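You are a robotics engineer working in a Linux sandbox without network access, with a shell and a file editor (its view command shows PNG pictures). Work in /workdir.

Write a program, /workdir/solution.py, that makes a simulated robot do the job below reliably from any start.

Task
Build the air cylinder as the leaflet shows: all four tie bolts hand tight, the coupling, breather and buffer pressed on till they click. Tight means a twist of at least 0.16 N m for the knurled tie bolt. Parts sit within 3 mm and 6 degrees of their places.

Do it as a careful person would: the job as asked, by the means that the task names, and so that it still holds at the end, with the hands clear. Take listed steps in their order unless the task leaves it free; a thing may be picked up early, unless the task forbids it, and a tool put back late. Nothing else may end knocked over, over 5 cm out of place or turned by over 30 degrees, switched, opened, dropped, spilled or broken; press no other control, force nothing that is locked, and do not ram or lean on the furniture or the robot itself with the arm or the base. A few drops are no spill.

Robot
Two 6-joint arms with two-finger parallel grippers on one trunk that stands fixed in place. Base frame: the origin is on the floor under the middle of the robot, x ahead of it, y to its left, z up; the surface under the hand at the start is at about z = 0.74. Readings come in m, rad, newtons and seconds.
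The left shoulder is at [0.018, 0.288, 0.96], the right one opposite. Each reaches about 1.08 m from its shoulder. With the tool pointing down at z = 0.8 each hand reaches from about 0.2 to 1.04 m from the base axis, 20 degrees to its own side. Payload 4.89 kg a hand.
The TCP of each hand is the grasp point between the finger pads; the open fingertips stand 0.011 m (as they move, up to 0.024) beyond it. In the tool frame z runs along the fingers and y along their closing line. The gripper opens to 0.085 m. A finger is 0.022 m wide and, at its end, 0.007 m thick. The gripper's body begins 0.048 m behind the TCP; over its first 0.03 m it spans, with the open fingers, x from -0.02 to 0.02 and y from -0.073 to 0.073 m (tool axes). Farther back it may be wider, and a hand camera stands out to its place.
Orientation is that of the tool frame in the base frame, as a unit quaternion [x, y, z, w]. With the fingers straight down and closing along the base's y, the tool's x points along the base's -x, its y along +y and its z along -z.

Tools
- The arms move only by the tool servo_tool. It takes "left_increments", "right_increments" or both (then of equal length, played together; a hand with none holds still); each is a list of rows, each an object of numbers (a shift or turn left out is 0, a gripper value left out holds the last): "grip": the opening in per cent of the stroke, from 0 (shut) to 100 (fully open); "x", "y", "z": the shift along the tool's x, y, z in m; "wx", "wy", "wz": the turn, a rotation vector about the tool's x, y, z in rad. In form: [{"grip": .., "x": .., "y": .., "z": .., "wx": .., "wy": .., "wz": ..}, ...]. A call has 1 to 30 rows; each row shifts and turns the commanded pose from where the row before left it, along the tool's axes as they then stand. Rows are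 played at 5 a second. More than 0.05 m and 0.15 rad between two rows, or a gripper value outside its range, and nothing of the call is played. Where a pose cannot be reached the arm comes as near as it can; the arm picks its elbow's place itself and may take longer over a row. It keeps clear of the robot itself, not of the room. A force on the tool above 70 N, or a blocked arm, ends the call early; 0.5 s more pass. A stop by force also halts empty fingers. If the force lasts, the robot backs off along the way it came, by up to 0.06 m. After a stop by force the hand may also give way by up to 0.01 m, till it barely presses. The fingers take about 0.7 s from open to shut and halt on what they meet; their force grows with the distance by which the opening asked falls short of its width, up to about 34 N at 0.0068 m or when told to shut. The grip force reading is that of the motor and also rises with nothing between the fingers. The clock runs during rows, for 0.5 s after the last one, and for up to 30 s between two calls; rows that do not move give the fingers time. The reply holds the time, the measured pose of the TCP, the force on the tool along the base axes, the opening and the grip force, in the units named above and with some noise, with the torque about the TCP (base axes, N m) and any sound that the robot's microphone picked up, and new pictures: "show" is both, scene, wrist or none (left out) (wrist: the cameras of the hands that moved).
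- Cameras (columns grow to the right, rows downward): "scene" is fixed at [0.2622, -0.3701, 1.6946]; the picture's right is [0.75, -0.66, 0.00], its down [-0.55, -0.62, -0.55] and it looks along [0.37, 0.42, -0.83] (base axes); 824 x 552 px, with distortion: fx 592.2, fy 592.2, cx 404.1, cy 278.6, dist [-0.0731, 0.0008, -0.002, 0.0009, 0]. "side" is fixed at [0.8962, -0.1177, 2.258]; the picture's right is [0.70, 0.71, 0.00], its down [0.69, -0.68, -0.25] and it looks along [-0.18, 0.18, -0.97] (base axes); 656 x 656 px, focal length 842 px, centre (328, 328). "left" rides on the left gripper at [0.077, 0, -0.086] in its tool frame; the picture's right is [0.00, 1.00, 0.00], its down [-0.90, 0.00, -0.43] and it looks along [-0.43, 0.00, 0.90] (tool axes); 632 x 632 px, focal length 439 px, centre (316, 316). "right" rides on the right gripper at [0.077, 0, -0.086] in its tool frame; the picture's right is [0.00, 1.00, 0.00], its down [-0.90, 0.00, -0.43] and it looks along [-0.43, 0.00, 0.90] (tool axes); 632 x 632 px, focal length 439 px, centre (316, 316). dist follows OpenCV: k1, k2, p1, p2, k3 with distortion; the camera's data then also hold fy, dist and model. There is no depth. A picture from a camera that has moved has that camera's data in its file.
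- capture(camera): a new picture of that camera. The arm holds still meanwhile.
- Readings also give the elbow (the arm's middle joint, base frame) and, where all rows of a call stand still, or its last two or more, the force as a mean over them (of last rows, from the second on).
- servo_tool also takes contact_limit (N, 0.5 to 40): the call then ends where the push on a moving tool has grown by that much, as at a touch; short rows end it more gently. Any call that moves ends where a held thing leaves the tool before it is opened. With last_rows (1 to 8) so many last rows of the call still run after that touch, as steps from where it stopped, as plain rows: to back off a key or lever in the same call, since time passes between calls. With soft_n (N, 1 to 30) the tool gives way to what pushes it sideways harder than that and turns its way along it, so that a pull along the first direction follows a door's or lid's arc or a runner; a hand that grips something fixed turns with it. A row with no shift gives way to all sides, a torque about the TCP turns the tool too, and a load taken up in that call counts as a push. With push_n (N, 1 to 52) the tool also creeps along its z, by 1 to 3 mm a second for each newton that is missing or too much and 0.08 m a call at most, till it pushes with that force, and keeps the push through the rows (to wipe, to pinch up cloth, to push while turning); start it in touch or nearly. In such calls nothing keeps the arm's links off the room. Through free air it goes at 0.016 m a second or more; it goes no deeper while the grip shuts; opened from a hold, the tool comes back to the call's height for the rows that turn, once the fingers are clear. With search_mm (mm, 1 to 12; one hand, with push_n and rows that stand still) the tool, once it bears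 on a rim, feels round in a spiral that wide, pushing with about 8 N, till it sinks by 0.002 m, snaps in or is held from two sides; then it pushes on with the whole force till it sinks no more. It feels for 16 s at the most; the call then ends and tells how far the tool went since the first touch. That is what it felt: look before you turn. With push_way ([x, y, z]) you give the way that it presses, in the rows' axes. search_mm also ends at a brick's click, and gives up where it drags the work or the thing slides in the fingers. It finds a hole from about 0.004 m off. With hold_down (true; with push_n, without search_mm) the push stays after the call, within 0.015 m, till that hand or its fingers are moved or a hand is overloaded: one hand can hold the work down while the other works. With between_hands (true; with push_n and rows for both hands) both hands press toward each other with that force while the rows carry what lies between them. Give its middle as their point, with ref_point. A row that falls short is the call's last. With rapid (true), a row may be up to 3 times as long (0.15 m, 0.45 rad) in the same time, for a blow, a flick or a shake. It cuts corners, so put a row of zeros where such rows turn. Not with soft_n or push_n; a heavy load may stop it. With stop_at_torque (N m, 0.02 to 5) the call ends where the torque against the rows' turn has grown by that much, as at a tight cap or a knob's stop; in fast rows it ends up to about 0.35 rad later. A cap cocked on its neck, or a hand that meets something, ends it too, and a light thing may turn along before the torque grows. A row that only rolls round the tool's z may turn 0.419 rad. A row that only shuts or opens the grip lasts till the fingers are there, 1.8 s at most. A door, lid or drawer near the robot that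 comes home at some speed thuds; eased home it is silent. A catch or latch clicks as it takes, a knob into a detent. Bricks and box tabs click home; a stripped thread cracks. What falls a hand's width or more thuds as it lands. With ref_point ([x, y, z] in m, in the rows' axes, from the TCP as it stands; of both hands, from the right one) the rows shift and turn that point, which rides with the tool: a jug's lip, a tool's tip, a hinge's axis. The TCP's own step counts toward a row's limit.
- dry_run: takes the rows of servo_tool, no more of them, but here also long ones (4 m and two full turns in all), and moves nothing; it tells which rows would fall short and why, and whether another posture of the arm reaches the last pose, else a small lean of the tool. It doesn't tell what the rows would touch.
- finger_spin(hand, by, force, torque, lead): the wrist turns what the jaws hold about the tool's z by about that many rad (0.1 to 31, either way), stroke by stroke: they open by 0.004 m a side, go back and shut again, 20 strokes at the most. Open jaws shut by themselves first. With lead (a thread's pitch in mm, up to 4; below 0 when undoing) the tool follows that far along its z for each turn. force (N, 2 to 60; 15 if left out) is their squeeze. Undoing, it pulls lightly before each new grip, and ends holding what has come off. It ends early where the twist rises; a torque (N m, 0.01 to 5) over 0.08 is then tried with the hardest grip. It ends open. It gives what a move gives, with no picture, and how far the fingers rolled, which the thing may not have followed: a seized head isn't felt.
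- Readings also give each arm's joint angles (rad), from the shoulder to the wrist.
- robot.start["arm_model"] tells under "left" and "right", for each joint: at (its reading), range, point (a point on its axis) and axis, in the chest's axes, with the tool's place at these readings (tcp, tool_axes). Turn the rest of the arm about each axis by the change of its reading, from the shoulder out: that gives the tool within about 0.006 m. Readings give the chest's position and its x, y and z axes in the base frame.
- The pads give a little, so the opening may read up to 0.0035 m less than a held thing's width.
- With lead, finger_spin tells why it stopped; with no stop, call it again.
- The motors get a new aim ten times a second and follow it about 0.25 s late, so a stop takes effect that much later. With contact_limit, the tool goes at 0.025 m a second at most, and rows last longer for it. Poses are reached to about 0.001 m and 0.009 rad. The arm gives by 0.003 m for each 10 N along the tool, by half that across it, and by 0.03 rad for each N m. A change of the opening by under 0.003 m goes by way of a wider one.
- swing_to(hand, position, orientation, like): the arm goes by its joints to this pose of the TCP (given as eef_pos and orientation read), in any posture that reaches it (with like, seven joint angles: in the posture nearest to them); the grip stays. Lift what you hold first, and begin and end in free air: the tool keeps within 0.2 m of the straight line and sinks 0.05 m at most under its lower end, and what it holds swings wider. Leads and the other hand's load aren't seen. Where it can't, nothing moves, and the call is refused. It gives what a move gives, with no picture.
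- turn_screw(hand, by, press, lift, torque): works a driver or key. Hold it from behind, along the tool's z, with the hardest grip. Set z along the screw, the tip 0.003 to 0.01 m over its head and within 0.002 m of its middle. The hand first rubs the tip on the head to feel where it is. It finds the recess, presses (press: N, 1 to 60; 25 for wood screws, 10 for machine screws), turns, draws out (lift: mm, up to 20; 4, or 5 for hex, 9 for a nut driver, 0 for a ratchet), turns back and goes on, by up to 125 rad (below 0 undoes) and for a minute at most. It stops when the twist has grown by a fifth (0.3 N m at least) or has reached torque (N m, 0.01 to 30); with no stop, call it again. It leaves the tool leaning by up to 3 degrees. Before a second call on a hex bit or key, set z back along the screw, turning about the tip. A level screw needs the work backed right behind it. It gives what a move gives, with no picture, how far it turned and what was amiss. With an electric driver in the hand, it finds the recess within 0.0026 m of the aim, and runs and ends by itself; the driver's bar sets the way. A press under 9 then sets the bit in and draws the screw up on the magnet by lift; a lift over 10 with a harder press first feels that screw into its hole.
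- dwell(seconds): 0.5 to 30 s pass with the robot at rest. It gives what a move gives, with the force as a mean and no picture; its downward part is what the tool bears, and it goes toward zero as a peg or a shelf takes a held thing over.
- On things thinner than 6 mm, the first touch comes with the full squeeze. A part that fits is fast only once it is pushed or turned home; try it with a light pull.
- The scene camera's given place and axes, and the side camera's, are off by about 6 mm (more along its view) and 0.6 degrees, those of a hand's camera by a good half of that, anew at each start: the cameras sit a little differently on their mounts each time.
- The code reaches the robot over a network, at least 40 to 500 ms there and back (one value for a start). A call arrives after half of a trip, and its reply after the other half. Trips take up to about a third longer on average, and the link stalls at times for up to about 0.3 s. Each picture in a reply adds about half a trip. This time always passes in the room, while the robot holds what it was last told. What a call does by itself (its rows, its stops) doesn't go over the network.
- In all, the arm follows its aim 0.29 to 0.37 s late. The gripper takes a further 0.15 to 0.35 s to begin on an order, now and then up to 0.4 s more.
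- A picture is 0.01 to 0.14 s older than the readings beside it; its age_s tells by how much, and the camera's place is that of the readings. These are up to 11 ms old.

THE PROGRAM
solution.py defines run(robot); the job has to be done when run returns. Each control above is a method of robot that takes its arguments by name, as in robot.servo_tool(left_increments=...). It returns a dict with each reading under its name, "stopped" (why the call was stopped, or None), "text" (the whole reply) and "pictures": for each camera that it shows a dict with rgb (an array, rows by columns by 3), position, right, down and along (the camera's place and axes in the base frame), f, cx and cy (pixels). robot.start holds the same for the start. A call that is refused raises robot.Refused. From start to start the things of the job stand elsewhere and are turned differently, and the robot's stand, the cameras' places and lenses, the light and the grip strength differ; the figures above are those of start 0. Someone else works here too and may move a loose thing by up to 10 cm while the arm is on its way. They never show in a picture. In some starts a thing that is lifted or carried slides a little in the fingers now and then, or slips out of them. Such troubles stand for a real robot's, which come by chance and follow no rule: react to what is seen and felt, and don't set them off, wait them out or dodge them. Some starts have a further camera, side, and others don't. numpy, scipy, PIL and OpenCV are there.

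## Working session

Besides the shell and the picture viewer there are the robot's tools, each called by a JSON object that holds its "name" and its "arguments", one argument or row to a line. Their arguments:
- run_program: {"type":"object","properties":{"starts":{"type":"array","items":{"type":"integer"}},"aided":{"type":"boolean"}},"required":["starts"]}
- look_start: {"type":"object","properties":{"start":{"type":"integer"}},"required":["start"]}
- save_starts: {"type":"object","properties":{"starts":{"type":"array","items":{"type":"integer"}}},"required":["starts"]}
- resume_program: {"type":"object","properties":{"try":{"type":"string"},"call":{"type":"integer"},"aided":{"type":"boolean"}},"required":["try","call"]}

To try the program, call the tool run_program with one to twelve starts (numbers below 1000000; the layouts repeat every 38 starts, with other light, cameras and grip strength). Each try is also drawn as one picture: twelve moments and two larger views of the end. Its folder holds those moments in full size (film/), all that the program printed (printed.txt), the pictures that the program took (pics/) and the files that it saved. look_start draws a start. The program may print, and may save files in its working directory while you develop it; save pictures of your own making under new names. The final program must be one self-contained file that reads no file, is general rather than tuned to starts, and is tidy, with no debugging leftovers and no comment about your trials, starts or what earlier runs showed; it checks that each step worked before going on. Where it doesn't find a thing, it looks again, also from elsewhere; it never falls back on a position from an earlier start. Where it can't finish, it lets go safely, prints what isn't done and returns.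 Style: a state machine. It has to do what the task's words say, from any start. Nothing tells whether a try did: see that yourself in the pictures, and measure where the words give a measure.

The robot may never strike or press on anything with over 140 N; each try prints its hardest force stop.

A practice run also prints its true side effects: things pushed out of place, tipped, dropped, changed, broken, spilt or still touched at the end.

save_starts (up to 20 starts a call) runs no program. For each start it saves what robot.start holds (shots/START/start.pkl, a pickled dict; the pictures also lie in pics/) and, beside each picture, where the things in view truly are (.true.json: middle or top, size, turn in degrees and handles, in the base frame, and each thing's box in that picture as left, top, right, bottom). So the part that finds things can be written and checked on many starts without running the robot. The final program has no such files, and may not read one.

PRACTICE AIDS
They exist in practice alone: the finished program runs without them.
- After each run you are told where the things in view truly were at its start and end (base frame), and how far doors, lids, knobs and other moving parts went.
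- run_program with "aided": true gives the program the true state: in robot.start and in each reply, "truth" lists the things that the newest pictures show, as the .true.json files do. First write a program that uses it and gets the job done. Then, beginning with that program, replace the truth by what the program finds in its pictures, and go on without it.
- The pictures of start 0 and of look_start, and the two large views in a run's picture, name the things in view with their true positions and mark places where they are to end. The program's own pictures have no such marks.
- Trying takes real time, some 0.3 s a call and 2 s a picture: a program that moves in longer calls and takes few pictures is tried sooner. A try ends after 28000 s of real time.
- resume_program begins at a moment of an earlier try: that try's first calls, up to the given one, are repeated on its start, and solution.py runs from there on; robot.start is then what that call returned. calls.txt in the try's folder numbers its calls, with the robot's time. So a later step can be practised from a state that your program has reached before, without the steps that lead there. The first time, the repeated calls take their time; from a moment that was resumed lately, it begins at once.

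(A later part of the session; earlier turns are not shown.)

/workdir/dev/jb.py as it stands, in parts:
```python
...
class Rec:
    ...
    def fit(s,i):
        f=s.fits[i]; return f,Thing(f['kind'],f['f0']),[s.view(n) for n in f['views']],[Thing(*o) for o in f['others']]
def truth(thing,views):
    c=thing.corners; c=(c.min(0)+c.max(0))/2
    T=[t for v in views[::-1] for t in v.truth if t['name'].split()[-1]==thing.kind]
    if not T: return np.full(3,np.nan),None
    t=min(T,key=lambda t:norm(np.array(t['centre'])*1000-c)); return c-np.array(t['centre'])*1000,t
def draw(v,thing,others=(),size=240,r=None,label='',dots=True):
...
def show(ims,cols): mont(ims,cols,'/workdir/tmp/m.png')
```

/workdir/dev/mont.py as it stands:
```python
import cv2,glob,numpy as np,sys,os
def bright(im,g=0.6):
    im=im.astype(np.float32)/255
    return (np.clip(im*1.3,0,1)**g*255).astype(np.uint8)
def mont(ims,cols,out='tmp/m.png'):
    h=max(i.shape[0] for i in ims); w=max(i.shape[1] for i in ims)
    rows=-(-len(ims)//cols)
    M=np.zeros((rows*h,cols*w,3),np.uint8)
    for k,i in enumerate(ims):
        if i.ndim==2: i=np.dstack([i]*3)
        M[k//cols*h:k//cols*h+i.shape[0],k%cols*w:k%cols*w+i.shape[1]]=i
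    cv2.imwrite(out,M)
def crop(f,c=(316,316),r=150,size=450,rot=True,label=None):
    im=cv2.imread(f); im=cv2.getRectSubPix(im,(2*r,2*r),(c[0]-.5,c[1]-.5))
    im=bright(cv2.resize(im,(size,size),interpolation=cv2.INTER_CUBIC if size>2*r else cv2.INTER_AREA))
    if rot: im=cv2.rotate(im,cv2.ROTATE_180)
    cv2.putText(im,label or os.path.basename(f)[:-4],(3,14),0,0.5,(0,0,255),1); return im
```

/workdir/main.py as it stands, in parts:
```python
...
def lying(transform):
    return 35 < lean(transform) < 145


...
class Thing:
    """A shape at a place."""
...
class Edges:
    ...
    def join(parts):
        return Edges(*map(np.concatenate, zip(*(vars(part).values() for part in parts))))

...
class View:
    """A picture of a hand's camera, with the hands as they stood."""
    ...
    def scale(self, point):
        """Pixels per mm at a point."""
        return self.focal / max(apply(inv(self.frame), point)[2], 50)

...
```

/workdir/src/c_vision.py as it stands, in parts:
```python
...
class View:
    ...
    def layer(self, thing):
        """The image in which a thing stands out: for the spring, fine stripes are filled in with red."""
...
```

```bash
cd /workdir; for s in 0 1 9; do echo "== $s"; W=150 ./lg 018_start$s | grep -B3 -A1 "left the tool" | grep -v TROUBLE; done; echo; W=200 ./lg 018_start9 | awk '/AFTER_SLIP/{f=1} /^VERIFY/{f=0} f' | grep -E "cand|plan|SET_DOWN|SLIP|TROUBLE|cl3" | head -50
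```

```text
== 0
 fit68 spring 0.30 at [674.4 382.8 740 ] d [0.5 -0.9 0 ] lean 0.0 ERR [-0.6 -0.2 -0.2] tilt 0
 #221 l {} [674.5 383.2 804.4 -0.2 0.3 -0.3] F [-0.1 -0.1 0.1] T-0.01 gap 29.5
CARRY spring #222 t=508
 #223 l {} [795 68.4 972.4 -19.1 0.5 0.3] F [1 -0.3 -0.4] T0.02 gap 0.0 heard: thud r23 the held thing left the tool; the commanded pose is now the me
== 1
 fit87 spring 0.29 at [773.5 253.9 740 ] d [0.3 -0.3 0 ] lean 0.0 ERR [0.5 -0.1 -0.2] tilt 0
 #253 l {} [774.1 254.3 806 -9.6 5 -0 ] F [0.2 -0.1 0.1] T0.01 gap 28.8
CARRY spring #254 t=580
 #255 l {} [773.2 255.8 953.8 -9.6 5.1 -0.1] F [0 1.1 -0.1] T0.03 gap 0.0 r8 the held thing left the tool; the commanded pose is now the measured one
== 9
 fit30 barrel 0.67 at [912.7 180.4 740 ] d [0 -0.1 0 ] lean 0.0 ERR [-0.3 -0.6 0.5] tilt 0
 #129 l {} [912.2 180.3 821.1 -20.4 15 0.2] F [-0.1 -0.1 0.5] T-0.01 gap 49.4
CARRY barrel #130 t=321
 #131 l {} [910.7 146 969.1 -20.4 15.1 0.3] F [-0.5 0.8 0.4] T0.02 gap 0.0 r10 the held thing left the tool; the commanded pose is now the measured on
--
 #470 r cl5 [919 -407.2 887.8 50.2 19.9 -0.3] F [0.6 -0.3 0.2] T-0.02 gap 38.8
 fit171 bolt 0.71 at [920.7 -405.5 746 ] d [-0.1 -0.4 0 ] lean 0.0 ERR [-0.3 -0.5 0 ] tilt 0
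 #477 r {} [918.9 -406.9 887.3 49.5 19.9 -0.3] F [0 0.1 -0.1] T-0.01 gap 21.6
 #478 r {} [919.4 -406.6 910.4 49.5 19.9 -0.2] F [0.2 0.1 0.5] T0.02 gap 0.1 r8 the held thing left the tool; the commanded pose is now the measured o
--
 fit235 buffer 0.63 at [961.3 -219.7 740 ] d [0.3 0.3 0 ] lean 0.0 ERR [0.3 0.3 0 ] tilt 0
 #1034 r {} [961 -220.6 771.6 40 10.1 -0.4] F [0 -0.1 -0.2] T-0.02 gap 21.9
CARRY buffer #1035 t=2472
 #1036 r {} [940 -156.6 937 32.6 10.3 -0.4] F [0.2 0.5 -0.1] T-0.01 gap 0.0 heard: thud r12 the held thing left the tool; the commanded pose is now th

AFTER_SLIP barrel #131 t=324
 cand barrel 0.77 [910 180 740.] L0 ERR [-0 -0.7 0.5] tilt 0;
 cand barrel 0.72 [910 180 740.] L0 ERR [-0.2 -0.8 0.5] tilt 0;
 plan left 15 -20 -20 
AFTER_SLIP bolt #478 t=1142
 cand bolt 0.66 [924 -405 746.] L0 ERR [1 -0.6 0 ] tilt 2; 0.26 [961 -315 794.] L86 ERR [28.8 25 -8.7] tilt 2;
 cand bolt 0.56 [924 -404 746.] L0 ERR [1.3 -0.4 0 ] tilt 2;
 plan right 20 50 -10 
AFTER_SLIP buffer #1036 t=2476
 cand buffer 0.75 [899 -264 740.] L0 ERR [-0.2 -0.6 0 ] tilt 180; 0.58 [904 -267 751.] L90 ERR [-2.2 0.3 2.8] tilt 180;
 cand buffer 0.68 [899 -264 740.] L0 ERR [-0.2 -0.6 0 ] tilt 180; 0.43 [905 -262 750.] L89 ERR [-1.6 -0.3 2.6] tilt 180;
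 plan right 10 -70 20 
!! TROUBLE Trouble('the buffer does not go in')
SET_DOWN buffer #1124 t=2684
 #1132 r cl3 [899.6 -262 772.1 -70 10.4 -0.8] F [0.4 0.1 -0.7] T-0.02 gap 21.8
 cand buffer 0.72 [899 -263 740.] L0 ERR [0.5 -0.8 0 ] tilt 180; 0.43 [890 -266 751.] L91 ERR [-1.6 -1.6 2.9] tilt 180;
 plan right 10 -70 20 
!! TROUBLE Trouble('the buffer does not go in')
SET_DOWN buffer #1186 t=2823
 #1194 r cl3 [897.9 -258.3 774.2 -70 12.9 0.6] F [-0.4 0.3 0.3] T0.03 gap 22.0
 cand buffer 0.72 [899 -261 740.] L0 ERR [-0.2 -0.7 0 ] tilt 180; 0.48 [905 -259 750.] L89 ERR [-1.5 -0.4 2.5] tilt 180;
 plan right 10 -80 20 
!! TROUBLE Trouble('the buffer does not go in')
SET_DOWN buffer #1251 t=2965
 #1258 r cl3 [898.9 -257.5 771.6 -80 12.6 -0.8] F [0 -0.4 -0.5] T-0.01 gap 22.0
 cand buffer 0.74 [899 -260 740.] L0 ERR [-0.2 -0.7 0 ] tilt 180; 0.46 [889 -260 751.] L91 ERR [-2.5 -0.7 2.8] tilt 180;
 plan right 10 -80 20 
!! TROUBLE Trouble('the buffer does not go in')
SET_DOWN buffer #1311 t=3104
 #1319 r cl3 [899.5 -255.5 774.3 -79.7 11.3 0.2] F [-0.8 1.2 0.4] T-0.02 gap 22.0
 cand buffer 0.75 [900 -257 740.] L0 ERR [0 -0.1 0 ] tilt 180; 0.45 [896 -248 751.] L91 ERR [-1 1.9 2.8] tilt 180;
 plan right 10 -80 20 
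!! TROUBLE Trouble('the buffer does not go in')
SET_DOWN buffer #1375 t=3247
 #1381 r cl3 [899.9 -253.8 773.5 -80 11.8 0.2] F [-0.7 -0.2 -0.6] T-0.01 gap 22.2
```

```bash
cd /workdir; for s in 0 1 2; do echo "== $s"; W=170 ./lg 018_start$s | awk '/INSPECT spring/{f=1} f' | grep -E "spring [0-9]|plan|TROUBLE" | head -$((s==2?12:19)); done
```

```text
== 0
 plan left 0 0 -20 
 fit67 spring 0.41 at [673.9 383.7 740 ] d [-0.6 0.4 0 ] lean 0.0 ERR [-1.1 0.7 -0.2] tilt 0
 fit68 spring 0.30 at [674.4 382.8 740 ] d [0.5 -0.9 0 ] lean 0.0 ERR [-0.6 -0.2 -0.2] tilt 0
!! TROUBLE Slip('the spring slipped out of the fingers')
 fit70 spring 0.02 at [805.3 49.4 790.9] d [0.2 -0.5 -0.1] lean 0.2 ERR [28.3 -128.7 62.6] tilt 90
 fit71 spring 0.11 at [813.5 49.3 798.9] d [8.4 -0.6 4.9] lean 2.4 ERR [37.3 -128 70.6] tilt 90
!! TROUBLE Trouble('the spring is not in its place')
 cand spring 0.35 [778 150 754.] L90 ERR [0.7 -0.9 -0.8] tilt 90;
 cand spring 0.30 [778 204 754.] L89 ERR [0.6 -0.3 -0.8] tilt 90;
!! TROUBLE Trouble('the spring cannot be gripped where it is')
 cand spring 0.35 [776 151 754.] L89 ERR [-0.1 -0 -0.5] tilt 90;
 cand spring 0.33 [777 151 755.] L90 ERR [-0.3 -0.4 -0.6] tilt 90;
 plan left -70 -91 -110 RELAY [638.1 -27.1 754.6] 90
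 fit102 spring 0.46 at [776.7 151.1 750.8] d [-0.2 -0.6 -0.2] lean 89.6 ERR [0.3 -0.2 -4 ] tilt 90
 fit103 spring 0.26 at [777 150.2 751.7] d [0.3 -0.9 0.9] lean 90.7 ERR [0.1 -1 -3.6] tilt 90
 fit104 spring 0.40 at [637.4 -28.5 805.8] d [-0.5 -2.3 1.4] lean 90.2 ERR [-0.3 -2.4 -2.3] tilt 89
 fit105 spring 0.21 at [638.2 -26.5 805 ] d [0.3 -0.3 0.6] lean 90.6 ERR [0.4 -0.4 -3.3] tilt 89
 cand spring 0.47 [638 -23 754.] L90 ERR [-0.2 0.2 -1.5] tilt 90;
 plan left 40 70 -20 RELAY [648 0 740.] 0
== 1
 fit68 spring 0.00 at [713.4 175.8 740 ] d [-0 -0 0.] lean 0.0 ERR [-59.6 -78.2 -0.2] tilt 0
!! TROUBLE Trouble('the spring is no longer where it was')
 cand spring 0.59 [774 254 740.] L0 ERR [0.6 0 -0.2] tilt 0;
 cand spring 0.56 [773 254 740.] L0 ERR [0.5 -0 -0.2] tilt 0;
 plan left 5 -10 -20 
 fit86 spring 0.48 at [773.2 254.2 740 ] d [-0.2 0.3 0 ] lean 0.0 ERR [0.2 0.2 -0.2] tilt 0
 fit87 spring 0.29 at [773.5 253.9 740 ] d [0.3 -0.3 0 ] lean 0.0 ERR [0.5 -0.1 -0.2] tilt 0
!! TROUBLE Slip('the spring slipped out of the fingers')
 cand spring 0.39 [771 256 754.] L89 ERR [1.3 0.8 -1 ] tilt 90;
 cand spring 0.35 [716 251 754.] L90 ERR [0.2 0 -1.2] tilt 90;
 plan left 50 4 -20 RELAY [700 105 740.] 0
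 fit105 spring 0.21 at [717.4 251.5 753.9] d [0.9 0.2 -0 ] lean 90.1 ERR [1 0.3 -1.2] tilt 90
!! TROUBLE Trouble('the spring is not under the hand')
 cand spring 0.44 [717 252 754.] L90 ERR [0.2 0.5 -0.8] tilt 90;
 cand spring 0.34 [770 255 754.] L90 ERR [0.2 -0.2 -1.1] tilt 90;
!! TROUBLE Trouble('the right arm has no clear way')
 cand spring 0.36 [769 255 754.] L90 ERR [-1 -0.3 -0.7] tilt 90;
!! TROUBLE Trouble('the right arm has no clear way')
 cand spring 0.38 [770 259 755.] L91 ERR [0.3 2 -0.4] tilt 90;
== 2
 plan left 20 -10 -20 
 fit60 spring 0.36 at [803.6 244.2 740 ] d [-0.9 -0.4 0 ] lean 0.0 ERR [-1.4 0.2 -0.2] tilt 0
 fit61 spring 0.25 at [802.9 243.8 740 ] d [-0.7 -0.4 0 ] lean 0.0 ERR [-2.1 -0.2 -0.2] tilt 0
!! TROUBLE Trouble('the spring is not under the hand')
 cand spring 0.66 [805 244 740.] L0 ERR [-0.2 0.5 -0.2] tilt 0; 0.25 [844 237 754.] L90 ERR [12.2 -2.6 -12.3] tilt 0;
 cand spring 0.56 [804 244 740.] L0 ERR [-0.5 0 -0.2] tilt 0;
 plan left 20 -10 -20 
 fit78 spring 0.37 at [803.2 244.3 740 ] d [-1.3 0.3 0 ] lean 0.0 ERR [-1.8 0.3 -0.2] tilt 0
 fit79 spring 0.23 at [803 243.8 740 ] d [-0.2 -0.5 0 ] lean 0.0 ERR [-2 -0.2 -0.2] tilt 0
!! TROUBLE Trouble('the spring is not under the hand')
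 cand spring 0.61 [804 244 740.] L0 ERR [-0.7 0.4 -0.2] tilt 0; 0.31 [786 -35 780.] L91 ERR [-18.7 -306.2 13 ] tilt 0;
 cand spring 0.56 [805 244 740.] L0 ERR [-0.3 0.1 -0.2] tilt 0;
```

```bash
cd /workdir/dev; python - <<'E'
from jb import *
ims=[]
for run,I in(('018_start0',(67,68,102,103)),('018_start2',(60,61)),('018_start1',(105,))):
  r=Rec(run)
  for i in I:
    f,t,V,O=r.fit(i); t.frame=f['f1']; v=V[-1]; ims+=[draw(v,t,O,170,None,f"{f['score']:.2f}",dots=False)]; L=v.layer(t); v.image=L; ims+=[draw(v,t,O,170,None,'')]
ims+=[np.zeros((170,170,3),np.uint8)]*2
for run,k in(('018_start9',16),):
  r=Rec(run); n=0; seen=set()
  for i,f in enumerate(r.fits):
    if f['kind']=='buffer' and f['state'] in('inspect','grasp') and i>225:
        f,t,V,O=r.fit(i); t.frame=f['f1']
        for v in V:
            if n<k and v.n not in seen:
                seen.add(v.n); v.image=v.image*3; ims+=[draw(v,t,O,170,None,f"{truth(t,[v])[1]['tilt']}",dots=False)]; n+=1
show(ims,8)
E
```

```text
(no output)
```

View /workdir/tmp/m.png

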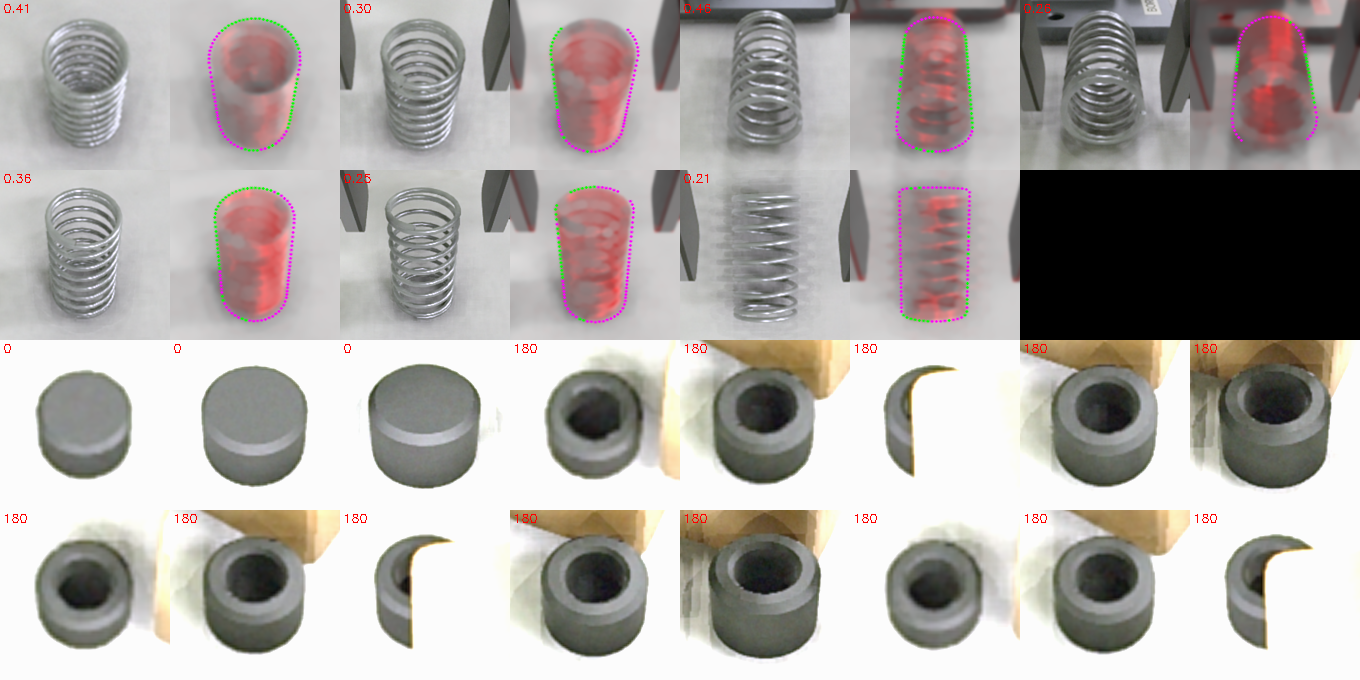

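```bash
cd /workdir/dev; cat > t_spring.py <<'E'
from jb import *
import main
D=[]
for run in('018_start0','018_start1','018_start2','018_start9','016_start7','016_start16'):
  r=Rec(run); c=Counter()
  for i,f in enumerate(r.fits):
    if f['kind']=='spring' and np.max(f['spread'])>0:
        key=(f['state'],bool(lying(f['f0'])),np.max(f['spread']).round()); c[key]+=1
        if c[key]>1: continue
        f,t,V,O=r.fit(i); e,T=truth(t,V)
        if T and norm(e)<6: D.append((f,V[:3],O))
print(len(D))
def layer(self,thing):
    if thing.solids[0].paint!='coil': return self.image
    width=2*int(np.clip(P[0]*self.scale(thing.middle),2,P[3]))+1
    if getattr(self,'key',0)!=(width,P):
        disc,grey=cv2.getStructuringElement(cv2.MORPH_ELLIPSE,(width,width)),self.image[...,1].copy()
        light,dark=(cv2.morphologyEx(grey,way,disc) for way in(cv2.MORPH_CLOSE,cv2.MORPH_OPEN))
        if P[2]:
            s=1-dark/light; k=1/(1+np.exp(-(s-P[2])/0.025)); dark=light*(1-0.4*k)
        self.L=cv2.GaussianBlur(cv2.merge([light,dark,dark]),(0,0),P[1] or width/8); self.key=(width,P)
    return self.L
View.layer=layer
def go(p):
    global P; P=p; R={}
    for f,V,O in D:
        t=Thing('spring',f['f0']); s=fit(t,V,O,f['spread'],*f['axes']); R.setdefault(f['state'][:5]+'L'*int(lying(t.frame)),[]).append((s,norm(truth(t,V)[0])))
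    return f'{p} '+' '.join(f'{k}:{np.min(v,0)[0]:.2f}/{np.mean(v,0)[0]:.2f} e{np.mean(v,0)[1]:.1f}/{np.max(v,0)[1]:.1f}' for k,v in sorted(R.items()) if k[:3] not in('set',))
for p in[(2.2,0,0,9),(2.2,0.8,0,9),(3,0.8,0,14),(4,0.8,0,18),(3,0.8,0.14,14),(3,1.5,0.18,14),(4,1.5,0.14,18)]: print(go(p),flush=True)
E
python t_spring.py
```

```text
42
(2.2, 0, 0, 9) appro:0.36/0.41 e0.6/0.7 grasp:0.25/0.33 e1.1/2.1 graspL:0.12/0.26 e2.9/4.0 inser:0.22/0.25 e0.8/1.7 inspe:0.32/0.56 e1.3/3.1 inspeL:0.29/0.37 e2.8/4.3 take_:0.35/0.35 e2.3/2.3 take_L:0.37/0.37 e1.4/1.4 verif:0.30/0.35 e1.8/2.0
(2.2, 0.8, 0, 9) appro:0.54/0.57 e0.6/0.7 grasp:0.39/0.47 e1.2/2.6 graspL:0.22/0.35 e2.7/4.1 inser:0.30/0.35 e1.0/1.7 inspe:0.34/0.57 e1.3/3.1 inspeL:0.27/0.36 e2.7/4.0 take_:0.36/0.36 e2.3/2.3 take_L:0.37/0.37 e1.4/1.4 verif:0.35/0.43 e1.7/1.9
(3, 0.8, 0, 14) appro:0.49/0.54 e0.6/0.7 grasp:0.34/0.42 e1.3/2.6 graspL:0.24/0.32 e2.8/4.6 inser:0.30/0.33 e1.0/2.0 inspe:0.35/0.56 e1.4/3.2 inspeL:0.34/0.40 e2.7/4.4 take_:0.35/0.35 e2.4/2.4 take_L:0.37/0.37 e1.4/1.4 verif:0.31/0.36 e1.8/2.0
(4, 0.8, 0, 18) appro:0.46/0.49 e0.6/0.7 grasp:0.31/0.38 e1.2/2.6 graspL:0.17/0.27 e2.9/4.6 inser:0.21/0.29 e1.2/1.8 inspe:0.38/0.51 e1.7/4.2 inspeL:0.34/0.37 e3.2/5.8 take_:0.34/0.34 e2.3/2.3 take_L:0.34/0.34 e1.4/1.4 verif:0.25/0.30 e1.8/2.0
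(3, 0.8, 0.14, 14) appro:0.68/0.70 e0.5/0.7 grasp:0.53/0.59 e1.1/2.4 graspL:0.25/0.42 e2.6/4.1 inser:0.37/0.42 e1.0/1.7 inspe:0.53/0.75 e1.4/2.9 inspeL:0.35/0.47 e2.7/3.5 take_:0.54/0.54 e2.2/2.2 take_L:0.47/0.47 e1.6/1.6 verif:0.47/0.52 e1.7/2.0
(3, 1.5, 0.18, 14) appro:0.51/0.52 e0.6/0.7 grasp:0.39/0.45 e1.4/2.5 graspL:0.23/0.32 e2.7/4.1 inser:0.23/0.28 e1.1/2.0 inspe:0.27/0.49 e1.3/2.1 inspeL:0.19/0.31 e2.8/3.8 take_:0.31/0.31 e2.3/2.3 take_L:0.30/0.30 e2.1/2.1 verif:0.29/0.33 e1.8/2.1
(4, 1.5, 0.14, 18) appro:0.45/0.46 e0.6/0.6 grasp:0.31/0.38 e1.3/2.4 graspL:0.12/0.28 e2.6/4.0 inser:0.22/0.26 e1.2/2.5 inspe:0.33/0.51 e1.5/3.5 inspeL:0.34/0.42 e3.1/4.9 take_:0.40/0.40 e2.3/2.3 take_L:0.37/0.37 e1.8/1.8 verif:0.27/0.31 e1.6/2.2
```

```bash
cd /workdir && ls && wc -l src/*.py && cat mk && cat src/a_geometry.py src/b_models.py
```

```text
__pycache__
dev
lg
main.py
mk
pics
runs
shots
solution.py
src
start0
tmp
   88 src/a_geometry.py
  209 src/b_models.py
  350 src/c_vision.py
  178 src/d_arm.py
  319 src/e_bench.py
  439 src/f_job.py
 1583 total
#!/bin/bash
# mk [run_dir call] : build the development solution.py
cd /workdir; cat src/*.py > main.py; cat main.py dev/wrap.py $HOOK > solution.py
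if [ -n "$1" ]; then echo "RESUME=($2,'$(base64 -w0 runs/$1/job_$2.pkl)')" >> solution.py; else echo "RESUME=None" >> solution.py; fi
python -m py_compile solution.py; date
"""Builds the air cylinder with two arms and their hand cameras.

Lengths are in mm and angles in degrees. A frame is a 4 x 4 matrix. A hand's pose is
(x, y, z, azimuth, tilt, roll): with all angles zero the fingers point down and the camera
is on the robot's side; tilt turns about the closing line and takes the camera under the hand.
"""
import itertools
from collections import Counter
from dataclasses import dataclass, replace

import cv2
import numpy as np
from numpy.linalg import inv, norm
from scipy.optimize import least_squares
from scipy.spatial import ConvexHull, cKDTree
from scipy.spatial.transform import Rotation

TABLE = 740.0
UP = np.array([0.0, 0.0, 1.0])
FINGERS_DOWN = np.diag([-1.0, 1.0, -1.0])
STROKE = 85.0


class Trouble(Exception):
    """A step did not work out."""


class Slip(Trouble):
    """A part left the fingers."""


# ---------------------------------------------------------------- frames

def frame(at=(0, 0, 0), turn=(0, 0, 0)):
    """A frame from a place and either a rotation vector or a rotation matrix."""
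    result = np.eye(4)
    result[:3, :3] = turn if np.ndim(turn) == 2 else Rotation.from_rotvec(turn, degrees=True).as_matrix()
    result[:3, 3] = at
    return result


def apply(transform, points):
    return np.asarray(points, float) @ transform[:3, :3].T + transform[:3, 3]


def wrap(angle):
    return (angle + 180.0) % 360.0 - 180.0


def bearing(vector):
    return np.degrees(np.arctan2(vector[..., 1], vector[..., 0]))


def lean(transform):
    """The angle between a frame's z axis and the vertical."""
    return np.degrees(np.arccos(np.clip(transform[2, 2], -1, 1)))


def lying(transform):
    return 35 < lean(transform) < 145


def aligning(vector, onto):
    """The smallest rotation matrix that turns one direction onto another."""
    return Rotation.align_vectors([onto], [vector])[0].as_matrix()


def tool_frame(poses):
    """The frame of a hand's pose, or the frames of an array of poses."""
    poses = np.asarray(poses, float)
    turns = Rotation.from_euler('ZYX', poses.reshape(-1, 6)[:, 3:] * (1, -1, 1), degrees=True)
    frames = np.zeros((*poses.shape[:-1], 4, 4))
    frames[..., :3, :3] = (turns.as_matrix() @ FINGERS_DOWN).reshape(*poses.shape[:-1], 3, 3)
    frames[..., :3, 3] = poses[..., :3]
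    frames[..., 3, 3] = 1
    return frames


def tool_pose(transform, near_azimuth):
    """The hand's pose for a frame, with the azimuth nearest to the given one."""
    azimuth, pitch, roll = Rotation.from_matrix(transform[:3, :3] @ FINGERS_DOWN).as_euler('ZYX', degrees=True)
    return np.array([*transform[:3, 3], near_azimuth + wrap(azimuth - near_azimuth), -pitch, roll])


def raised(pose, height):
    return pose + np.array([0, 0, height, 0, 0, 0])


# ---------------------------------------------------------------- shapes and colours

# Ranges of hue, saturation and brightness, with the table top as white.
PAINTS = {
    'any': ((0, 360), (0, 1), (0, 9)),
    'black': ((0, 360), (0, 0.4), (0, 0.28)),
    'slate': ((0, 360), (0, 0.2), (0.2, 0.5)),
    'steel': ((0, 360), (0, 0.12), (0.45, 0.85)),
    'polished': ((0, 360), (0, 0.38), (0.3, 0.8)),
    'bright': ((0, 360), (0, 0.14), (0.55, 9)),
    'table': ((0, 360), (0, 0.14), (0.76, 9)),
    'coil': ((340, 380), (0.11, 1), (0.2, 9)),
    'red': ((352, 368), (0.5, 1), (0.15, 9)),
    'orange': ((15, 25), (0.75, 1), (0.4, 9)),
    'bronze': ((23, 33), (0.61, 1), (0.25, 9)),
    'wood': ((27, 36), (0.35, 0.57), (0.3, 9)),
    'brass': ((38, 49), (0.55, 1), (0.25, 9)),
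    'green': ((118, 142), (0.4, 1), (0.2, 9)),
    'glass': ((185, 212), (0.16, 0.5), (0.3, 9)),
    'blue': ((225, 238), (0.62, 1), (0.2, 9)),
}


class Solid:
    """A convex prism from z0 to z1 whose section is a circle or a rectangle with rounded corners."""

    SIDES = 24

    def __init__(self, paint, z0, z1, half, corner=None, at=(0, 0), taper=0.0, bevel=0.4, bore=0.0, turn=(0, 0, 0)):
        self.paint, self.bore = paint, bore
        half = np.broadcast_to(half, 2)
        corner = half.min() if corner is None else corner
        bevel = min(bevel, (z1 - z0) / 3, corner / 2)
        angles = (np.arange(self.SIDES) + 0.5) * 2 * np.pi / self.SIDES
        ways = np.column_stack([np.cos(angles), np.sin(angles)]) / np.cos(np.pi / self.SIDES)

        def rim(z, inset):
            flat = at + np.sign(ways) * (half - corner) + ways * (corner - inset)
            return apply(frame(turn=turn), np.column_stack([flat, np.full(self.SIDES, z)]))

        self.corners = np.vstack([rim(z0, bevel), rim(z0 + bevel, 0), rim(z1 - bevel, taper), rim(z1, taper + bevel)])
        self.planes = np.unique(ConvexHull(np.vstack([rim(z0, 0), rim(z1, taper)])).equations.round(5), axis=0)
        self.middle = self.corners.mean(axis=0)
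        self.radius = norm(self.corners - self.middle, axis=1).max()

        spacing = 5 if self.radius < 70 else 10
        lines = [np.linspace(a, b, int((b - a) / spacing) + 2) for a, b in zip((*-half, z0), (*half, z1))]
        grid = np.array(np.meshgrid(*lines)).reshape(3, -1).T
        grid = grid[(np.abs(grid[:, :2]) == half).any(axis=1) | (grid[:, 2] == z1)]
        core = grid[:, :2].clip(corner - half, half - corner)
        bulge = grid[:, :2] - core
        grid[:, :2] = at + core + bulge * corner / np.maximum(norm(bulge, axis=1, keepdims=True), corner)
        self.skin = apply(frame(turn=turn), grid)

    def hit(self, origin, rays):
        """The distance along each unit ray at which it meets the solid; infinite for a miss."""
        distance = np.full(len(rays), np.inf)
        offset = self.middle - origin
        near = offset @ offset - (rays @ offset) ** 2 < self.radius ** 2
        if near.any():
            slope = rays[near] @ self.planes[:, :3].T + 1e-12
            cut = -(self.planes[:, :3] @ origin + self.planes[:, 3]) / slope
            enter = np.where(slope < 0, cut, -np.inf).max(axis=1)
            leave = np.where(slope > 0, cut, np.inf).min(axis=1)
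            hollow = norm((origin + enter[:, None] * rays[near])[:, :2], axis=1) < self.bore
            distance[near] = np.where((enter > 0) & (enter < leave), np.where(hollow, leave, enter), np.inf)
        return distance


def mark(paint, z, half, **options):
    """A hole or a printed patch on a face."""
    return Solid(paint, z, z + 0.05, half, **options)


BOLT_HOLES = ((30, 30), (-30, -30), (30, -30), (-30, 30))
PORT, VENT = (-54, 0), (-31, 0)
LEANING = (0, -60, 0)

# Each shape stands on z = 0. Its first solid is the one that is searched for.
SHAPES = {
    'base': [Solid('slate', 2, 10, (65, 75), 8, at=(-5, 0)),
             Solid('bright', 10, 26, 40, 6),
             Solid('bright', 10, 26, (14, 12), 3, at=(-52, 0)),
             mark('bright', 10.1, (4.6, 20.05), corner=0.1, at=(-58, 40)),
             Solid('bright', 26, 32, 21.7),
             Solid('bright', 32, 36, 4.5)],
    'ring': [Solid('orange', 0, 5, 16), mark('any', 5, 5)],
    'coupling': [Solid('green', 31.5, 36, 6.9), Solid('steel', 18, 31.5, 7.4), Solid('brass', 10, 18, 8.7),
                 Solid('brass', 0, 10, 3.8), mark('any', 36, 3.3)],
    'barrel': [Solid('glass', 0, 85, 25, bore=22)],
    'piston': [Solid('steel', 9.5, 14, 21.6), Solid('black', 4.5, 9.5, 21.7), Solid('steel', 0, 4.5, 21.6),
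               Solid('steel', 14, 116, 5.9, bevel=1)],
    'tube': [Solid('red', 0, 22, 9.3), mark('any', 22, 6.4)],
    'spring': [Solid('coil', 0, 53.5, 14.6, bevel=1)],
    'head': [Solid('blue', 6, 18, 40, 6), Solid('blue', 18, 30, 19), Solid('blue', 0, 6, 21.7),
             mark('any', 30, 9.5), mark('any', 18, 4.5, at=VENT), *(mark('any', 18, 4, at=at) for at in BOLT_HOLES)],
    'vent': [mark('any', 18, 4.5, at=VENT)],
    'bush': [Solid('bronze', 12, 17, 12.5), Solid('bronze', 0, 12, 8.7), mark('any', 17, 6.4)],
    'bolt': [Solid('brass', 114, 128, 10.9, bevel=1.2), Solid('brass', 102, 114, 6.1, bevel=0.7),
             Solid('polished', 0, 102, 2.8)],
    'breather': [Solid('bronze', 16, 23, 7.4), Solid('bronze', 23, 31, 7.4, taper=2.6),
                 Solid('brass', 10, 16, 8.7), Solid('brass', 0, 10, 3.8)],
    'buffer': [Solid('black', 0, 16, 11, bevel=1)],
    'board': [Solid('wood', 0, 18, (30, 120), 3)],
    'stand': [Solid('wood', 0, 50, (35, 100), 3)],
    'leaflet': [mark('blue', 0.2, 21.3, corner=3, at=(53, -151.5), turn=LEANING),
                mark('slate', 0.1, (34.3, 39.5), corner=4, at=(50.5, -151.5), turn=LEANING),
                Solid('any', -4, 0, (152.5, 211), 0.5, at=(152.5, 0), turn=LEANING),
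                Solid('any', 0, 3, (95, 211), 0.5, at=(98, 0))],
}


class Thing:
    """A shape at a place."""

    def __init__(self, kind, place, solids=None):
        self.kind, self.frame = kind, place
        self.solids = solids or SHAPES[kind]

    @property
    def foot(self):
        return self.frame[:3, 3]

    @property
    def middle(self):
        return apply(self.frame, self.solids[0].middle)

    @property
    def corners(self):
        return apply(self.frame, np.vstack([solid.corners for solid in self.solids]))

    @property
    def top(self):
        return self.corners[:, 2].max()

    @property
    def skin(self):
        return apply(self.frame, np.vstack([solid.skin for solid in self.solids]))

    def depth(self, points):
        """How deep the deepest of some points lies inside the thing."""
        local = apply(inv(self.frame), points[norm(points - self.middle, axis=1) < 130])
        return max(-(local @ solid.planes[:, :3].T + solid.planes[:, 3]).max(axis=1).min(initial=0)
                   for solid in self.solids)


def fingertip(gap):
    """How far the fingertips stand beyond the TCP."""
    return float(np.interp(gap, (0, 21, 35, 51, 70, 85), (24, 24.1, 23.2, 20.8, 16, 11)))


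def lowest_tip(pose, gap):
    """The height of the fingertips' lowest corner."""
    tilt = np.radians(pose[4])
    return pose[2] - fingertip(gap) * np.cos(tilt) - 11 * abs(np.sin(tilt))


def hand_boxes(gap):
    """The hand as boxes in the tool frame: their low and high corners."""
    side, tip = gap / 2, fingertip(gap)
    finger = [((-11, side, tip - 38), (11, side + 7.5, tip)),
              ((-8, side + 7, tip - 40), (8, side + 13.5, tip - 6)),
              ((-15, side, tip - 50), (15, side + 18, tip - 36)),
              ((-20, side, tip - 66), (20, side + 27, tip - 44)),
              ((-20, 0, -102), (20, max(65, side + 33), tip - 58))]
    mirrored = [((low[0], -high[1], low[2]), (high[0], -low[1], high[2])) for low, high in finger]
    body = [((-57, -40, -125), (40, 40, -80)), ((30, -22, -120), (102, 22, -78)), ((-60, -60, -300), (60, 60, -125))]
    return np.array(finger + mirrored + body, float)


def hand_thing(tool, gap):
    solids = [Solid('black', low[2], high[2], (high - low)[:2] / 2, 0.1, at=(high + low)[:2] / 2)
              for low, high in hand_boxes(gap)]
    return Thing('hand', tool, solids)


# ---------------------------------------------------------------- the leaflet's steps

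@dataclass(frozen=True)
class Step:
    """Fitting one part. Heights on the cylinder count from the table."""

    kind: str
    width: float            # between the fingers
    hold: float             # height of the fingertips over the part's foot
    waist: float            # the same for picking it up when it has fallen over
    seat: float             # height of the part's foot in its place
    gates: tuple            # the heights at which it has to find a hole or a pin, each with whose that is
    at: tuple = (0, 0)
    floor: float = 0.0      # the fingertips stay above this height
    clicks: bool = False


OVER_ROD = (153, 'piston')
BOLTS = tuple(Step('bolt', 22, 115, 106, 25, ((123, 'head'), (26, 'base')), at) for at in BOLT_HOLES)
STEPS = (
    Step('coupling', 14.8, 19, 14.5, 15, ((26, 'base'),), PORT, clicks=True),
    Step('ring', 32, -0.7, 0.8, 32, ((36, 'base'),), floor=32.5),
    Step('barrel', 50, 58, 35, 26, ((35, 'base'),)),
    Step('piston', 11.8, 90, 45, 37, ((111, 'barrel'),)),
    Step('tube', 18.6, 10, 2, 51, (OVER_ROD,), floor=112.5),
    Step('spring', 30, 41, 20, 51, (OVER_ROD,), floor=112.5),
    Step('head', 38, 19.5, 19.5, 105, (OVER_ROD, (111, 'barrel'))),
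    Step('bush', 25, 11, 4, 123, (OVER_ROD,), floor=135.7),
    *BOLTS,
    Step('breather', 14.8, 17, 11.5, 112, ((123, 'head'),), VENT, floor=135.7, clicks=True),
    Step('buffer', 22, 6, 1.5, 144, (OVER_ROD,), clicks=True),
)
```

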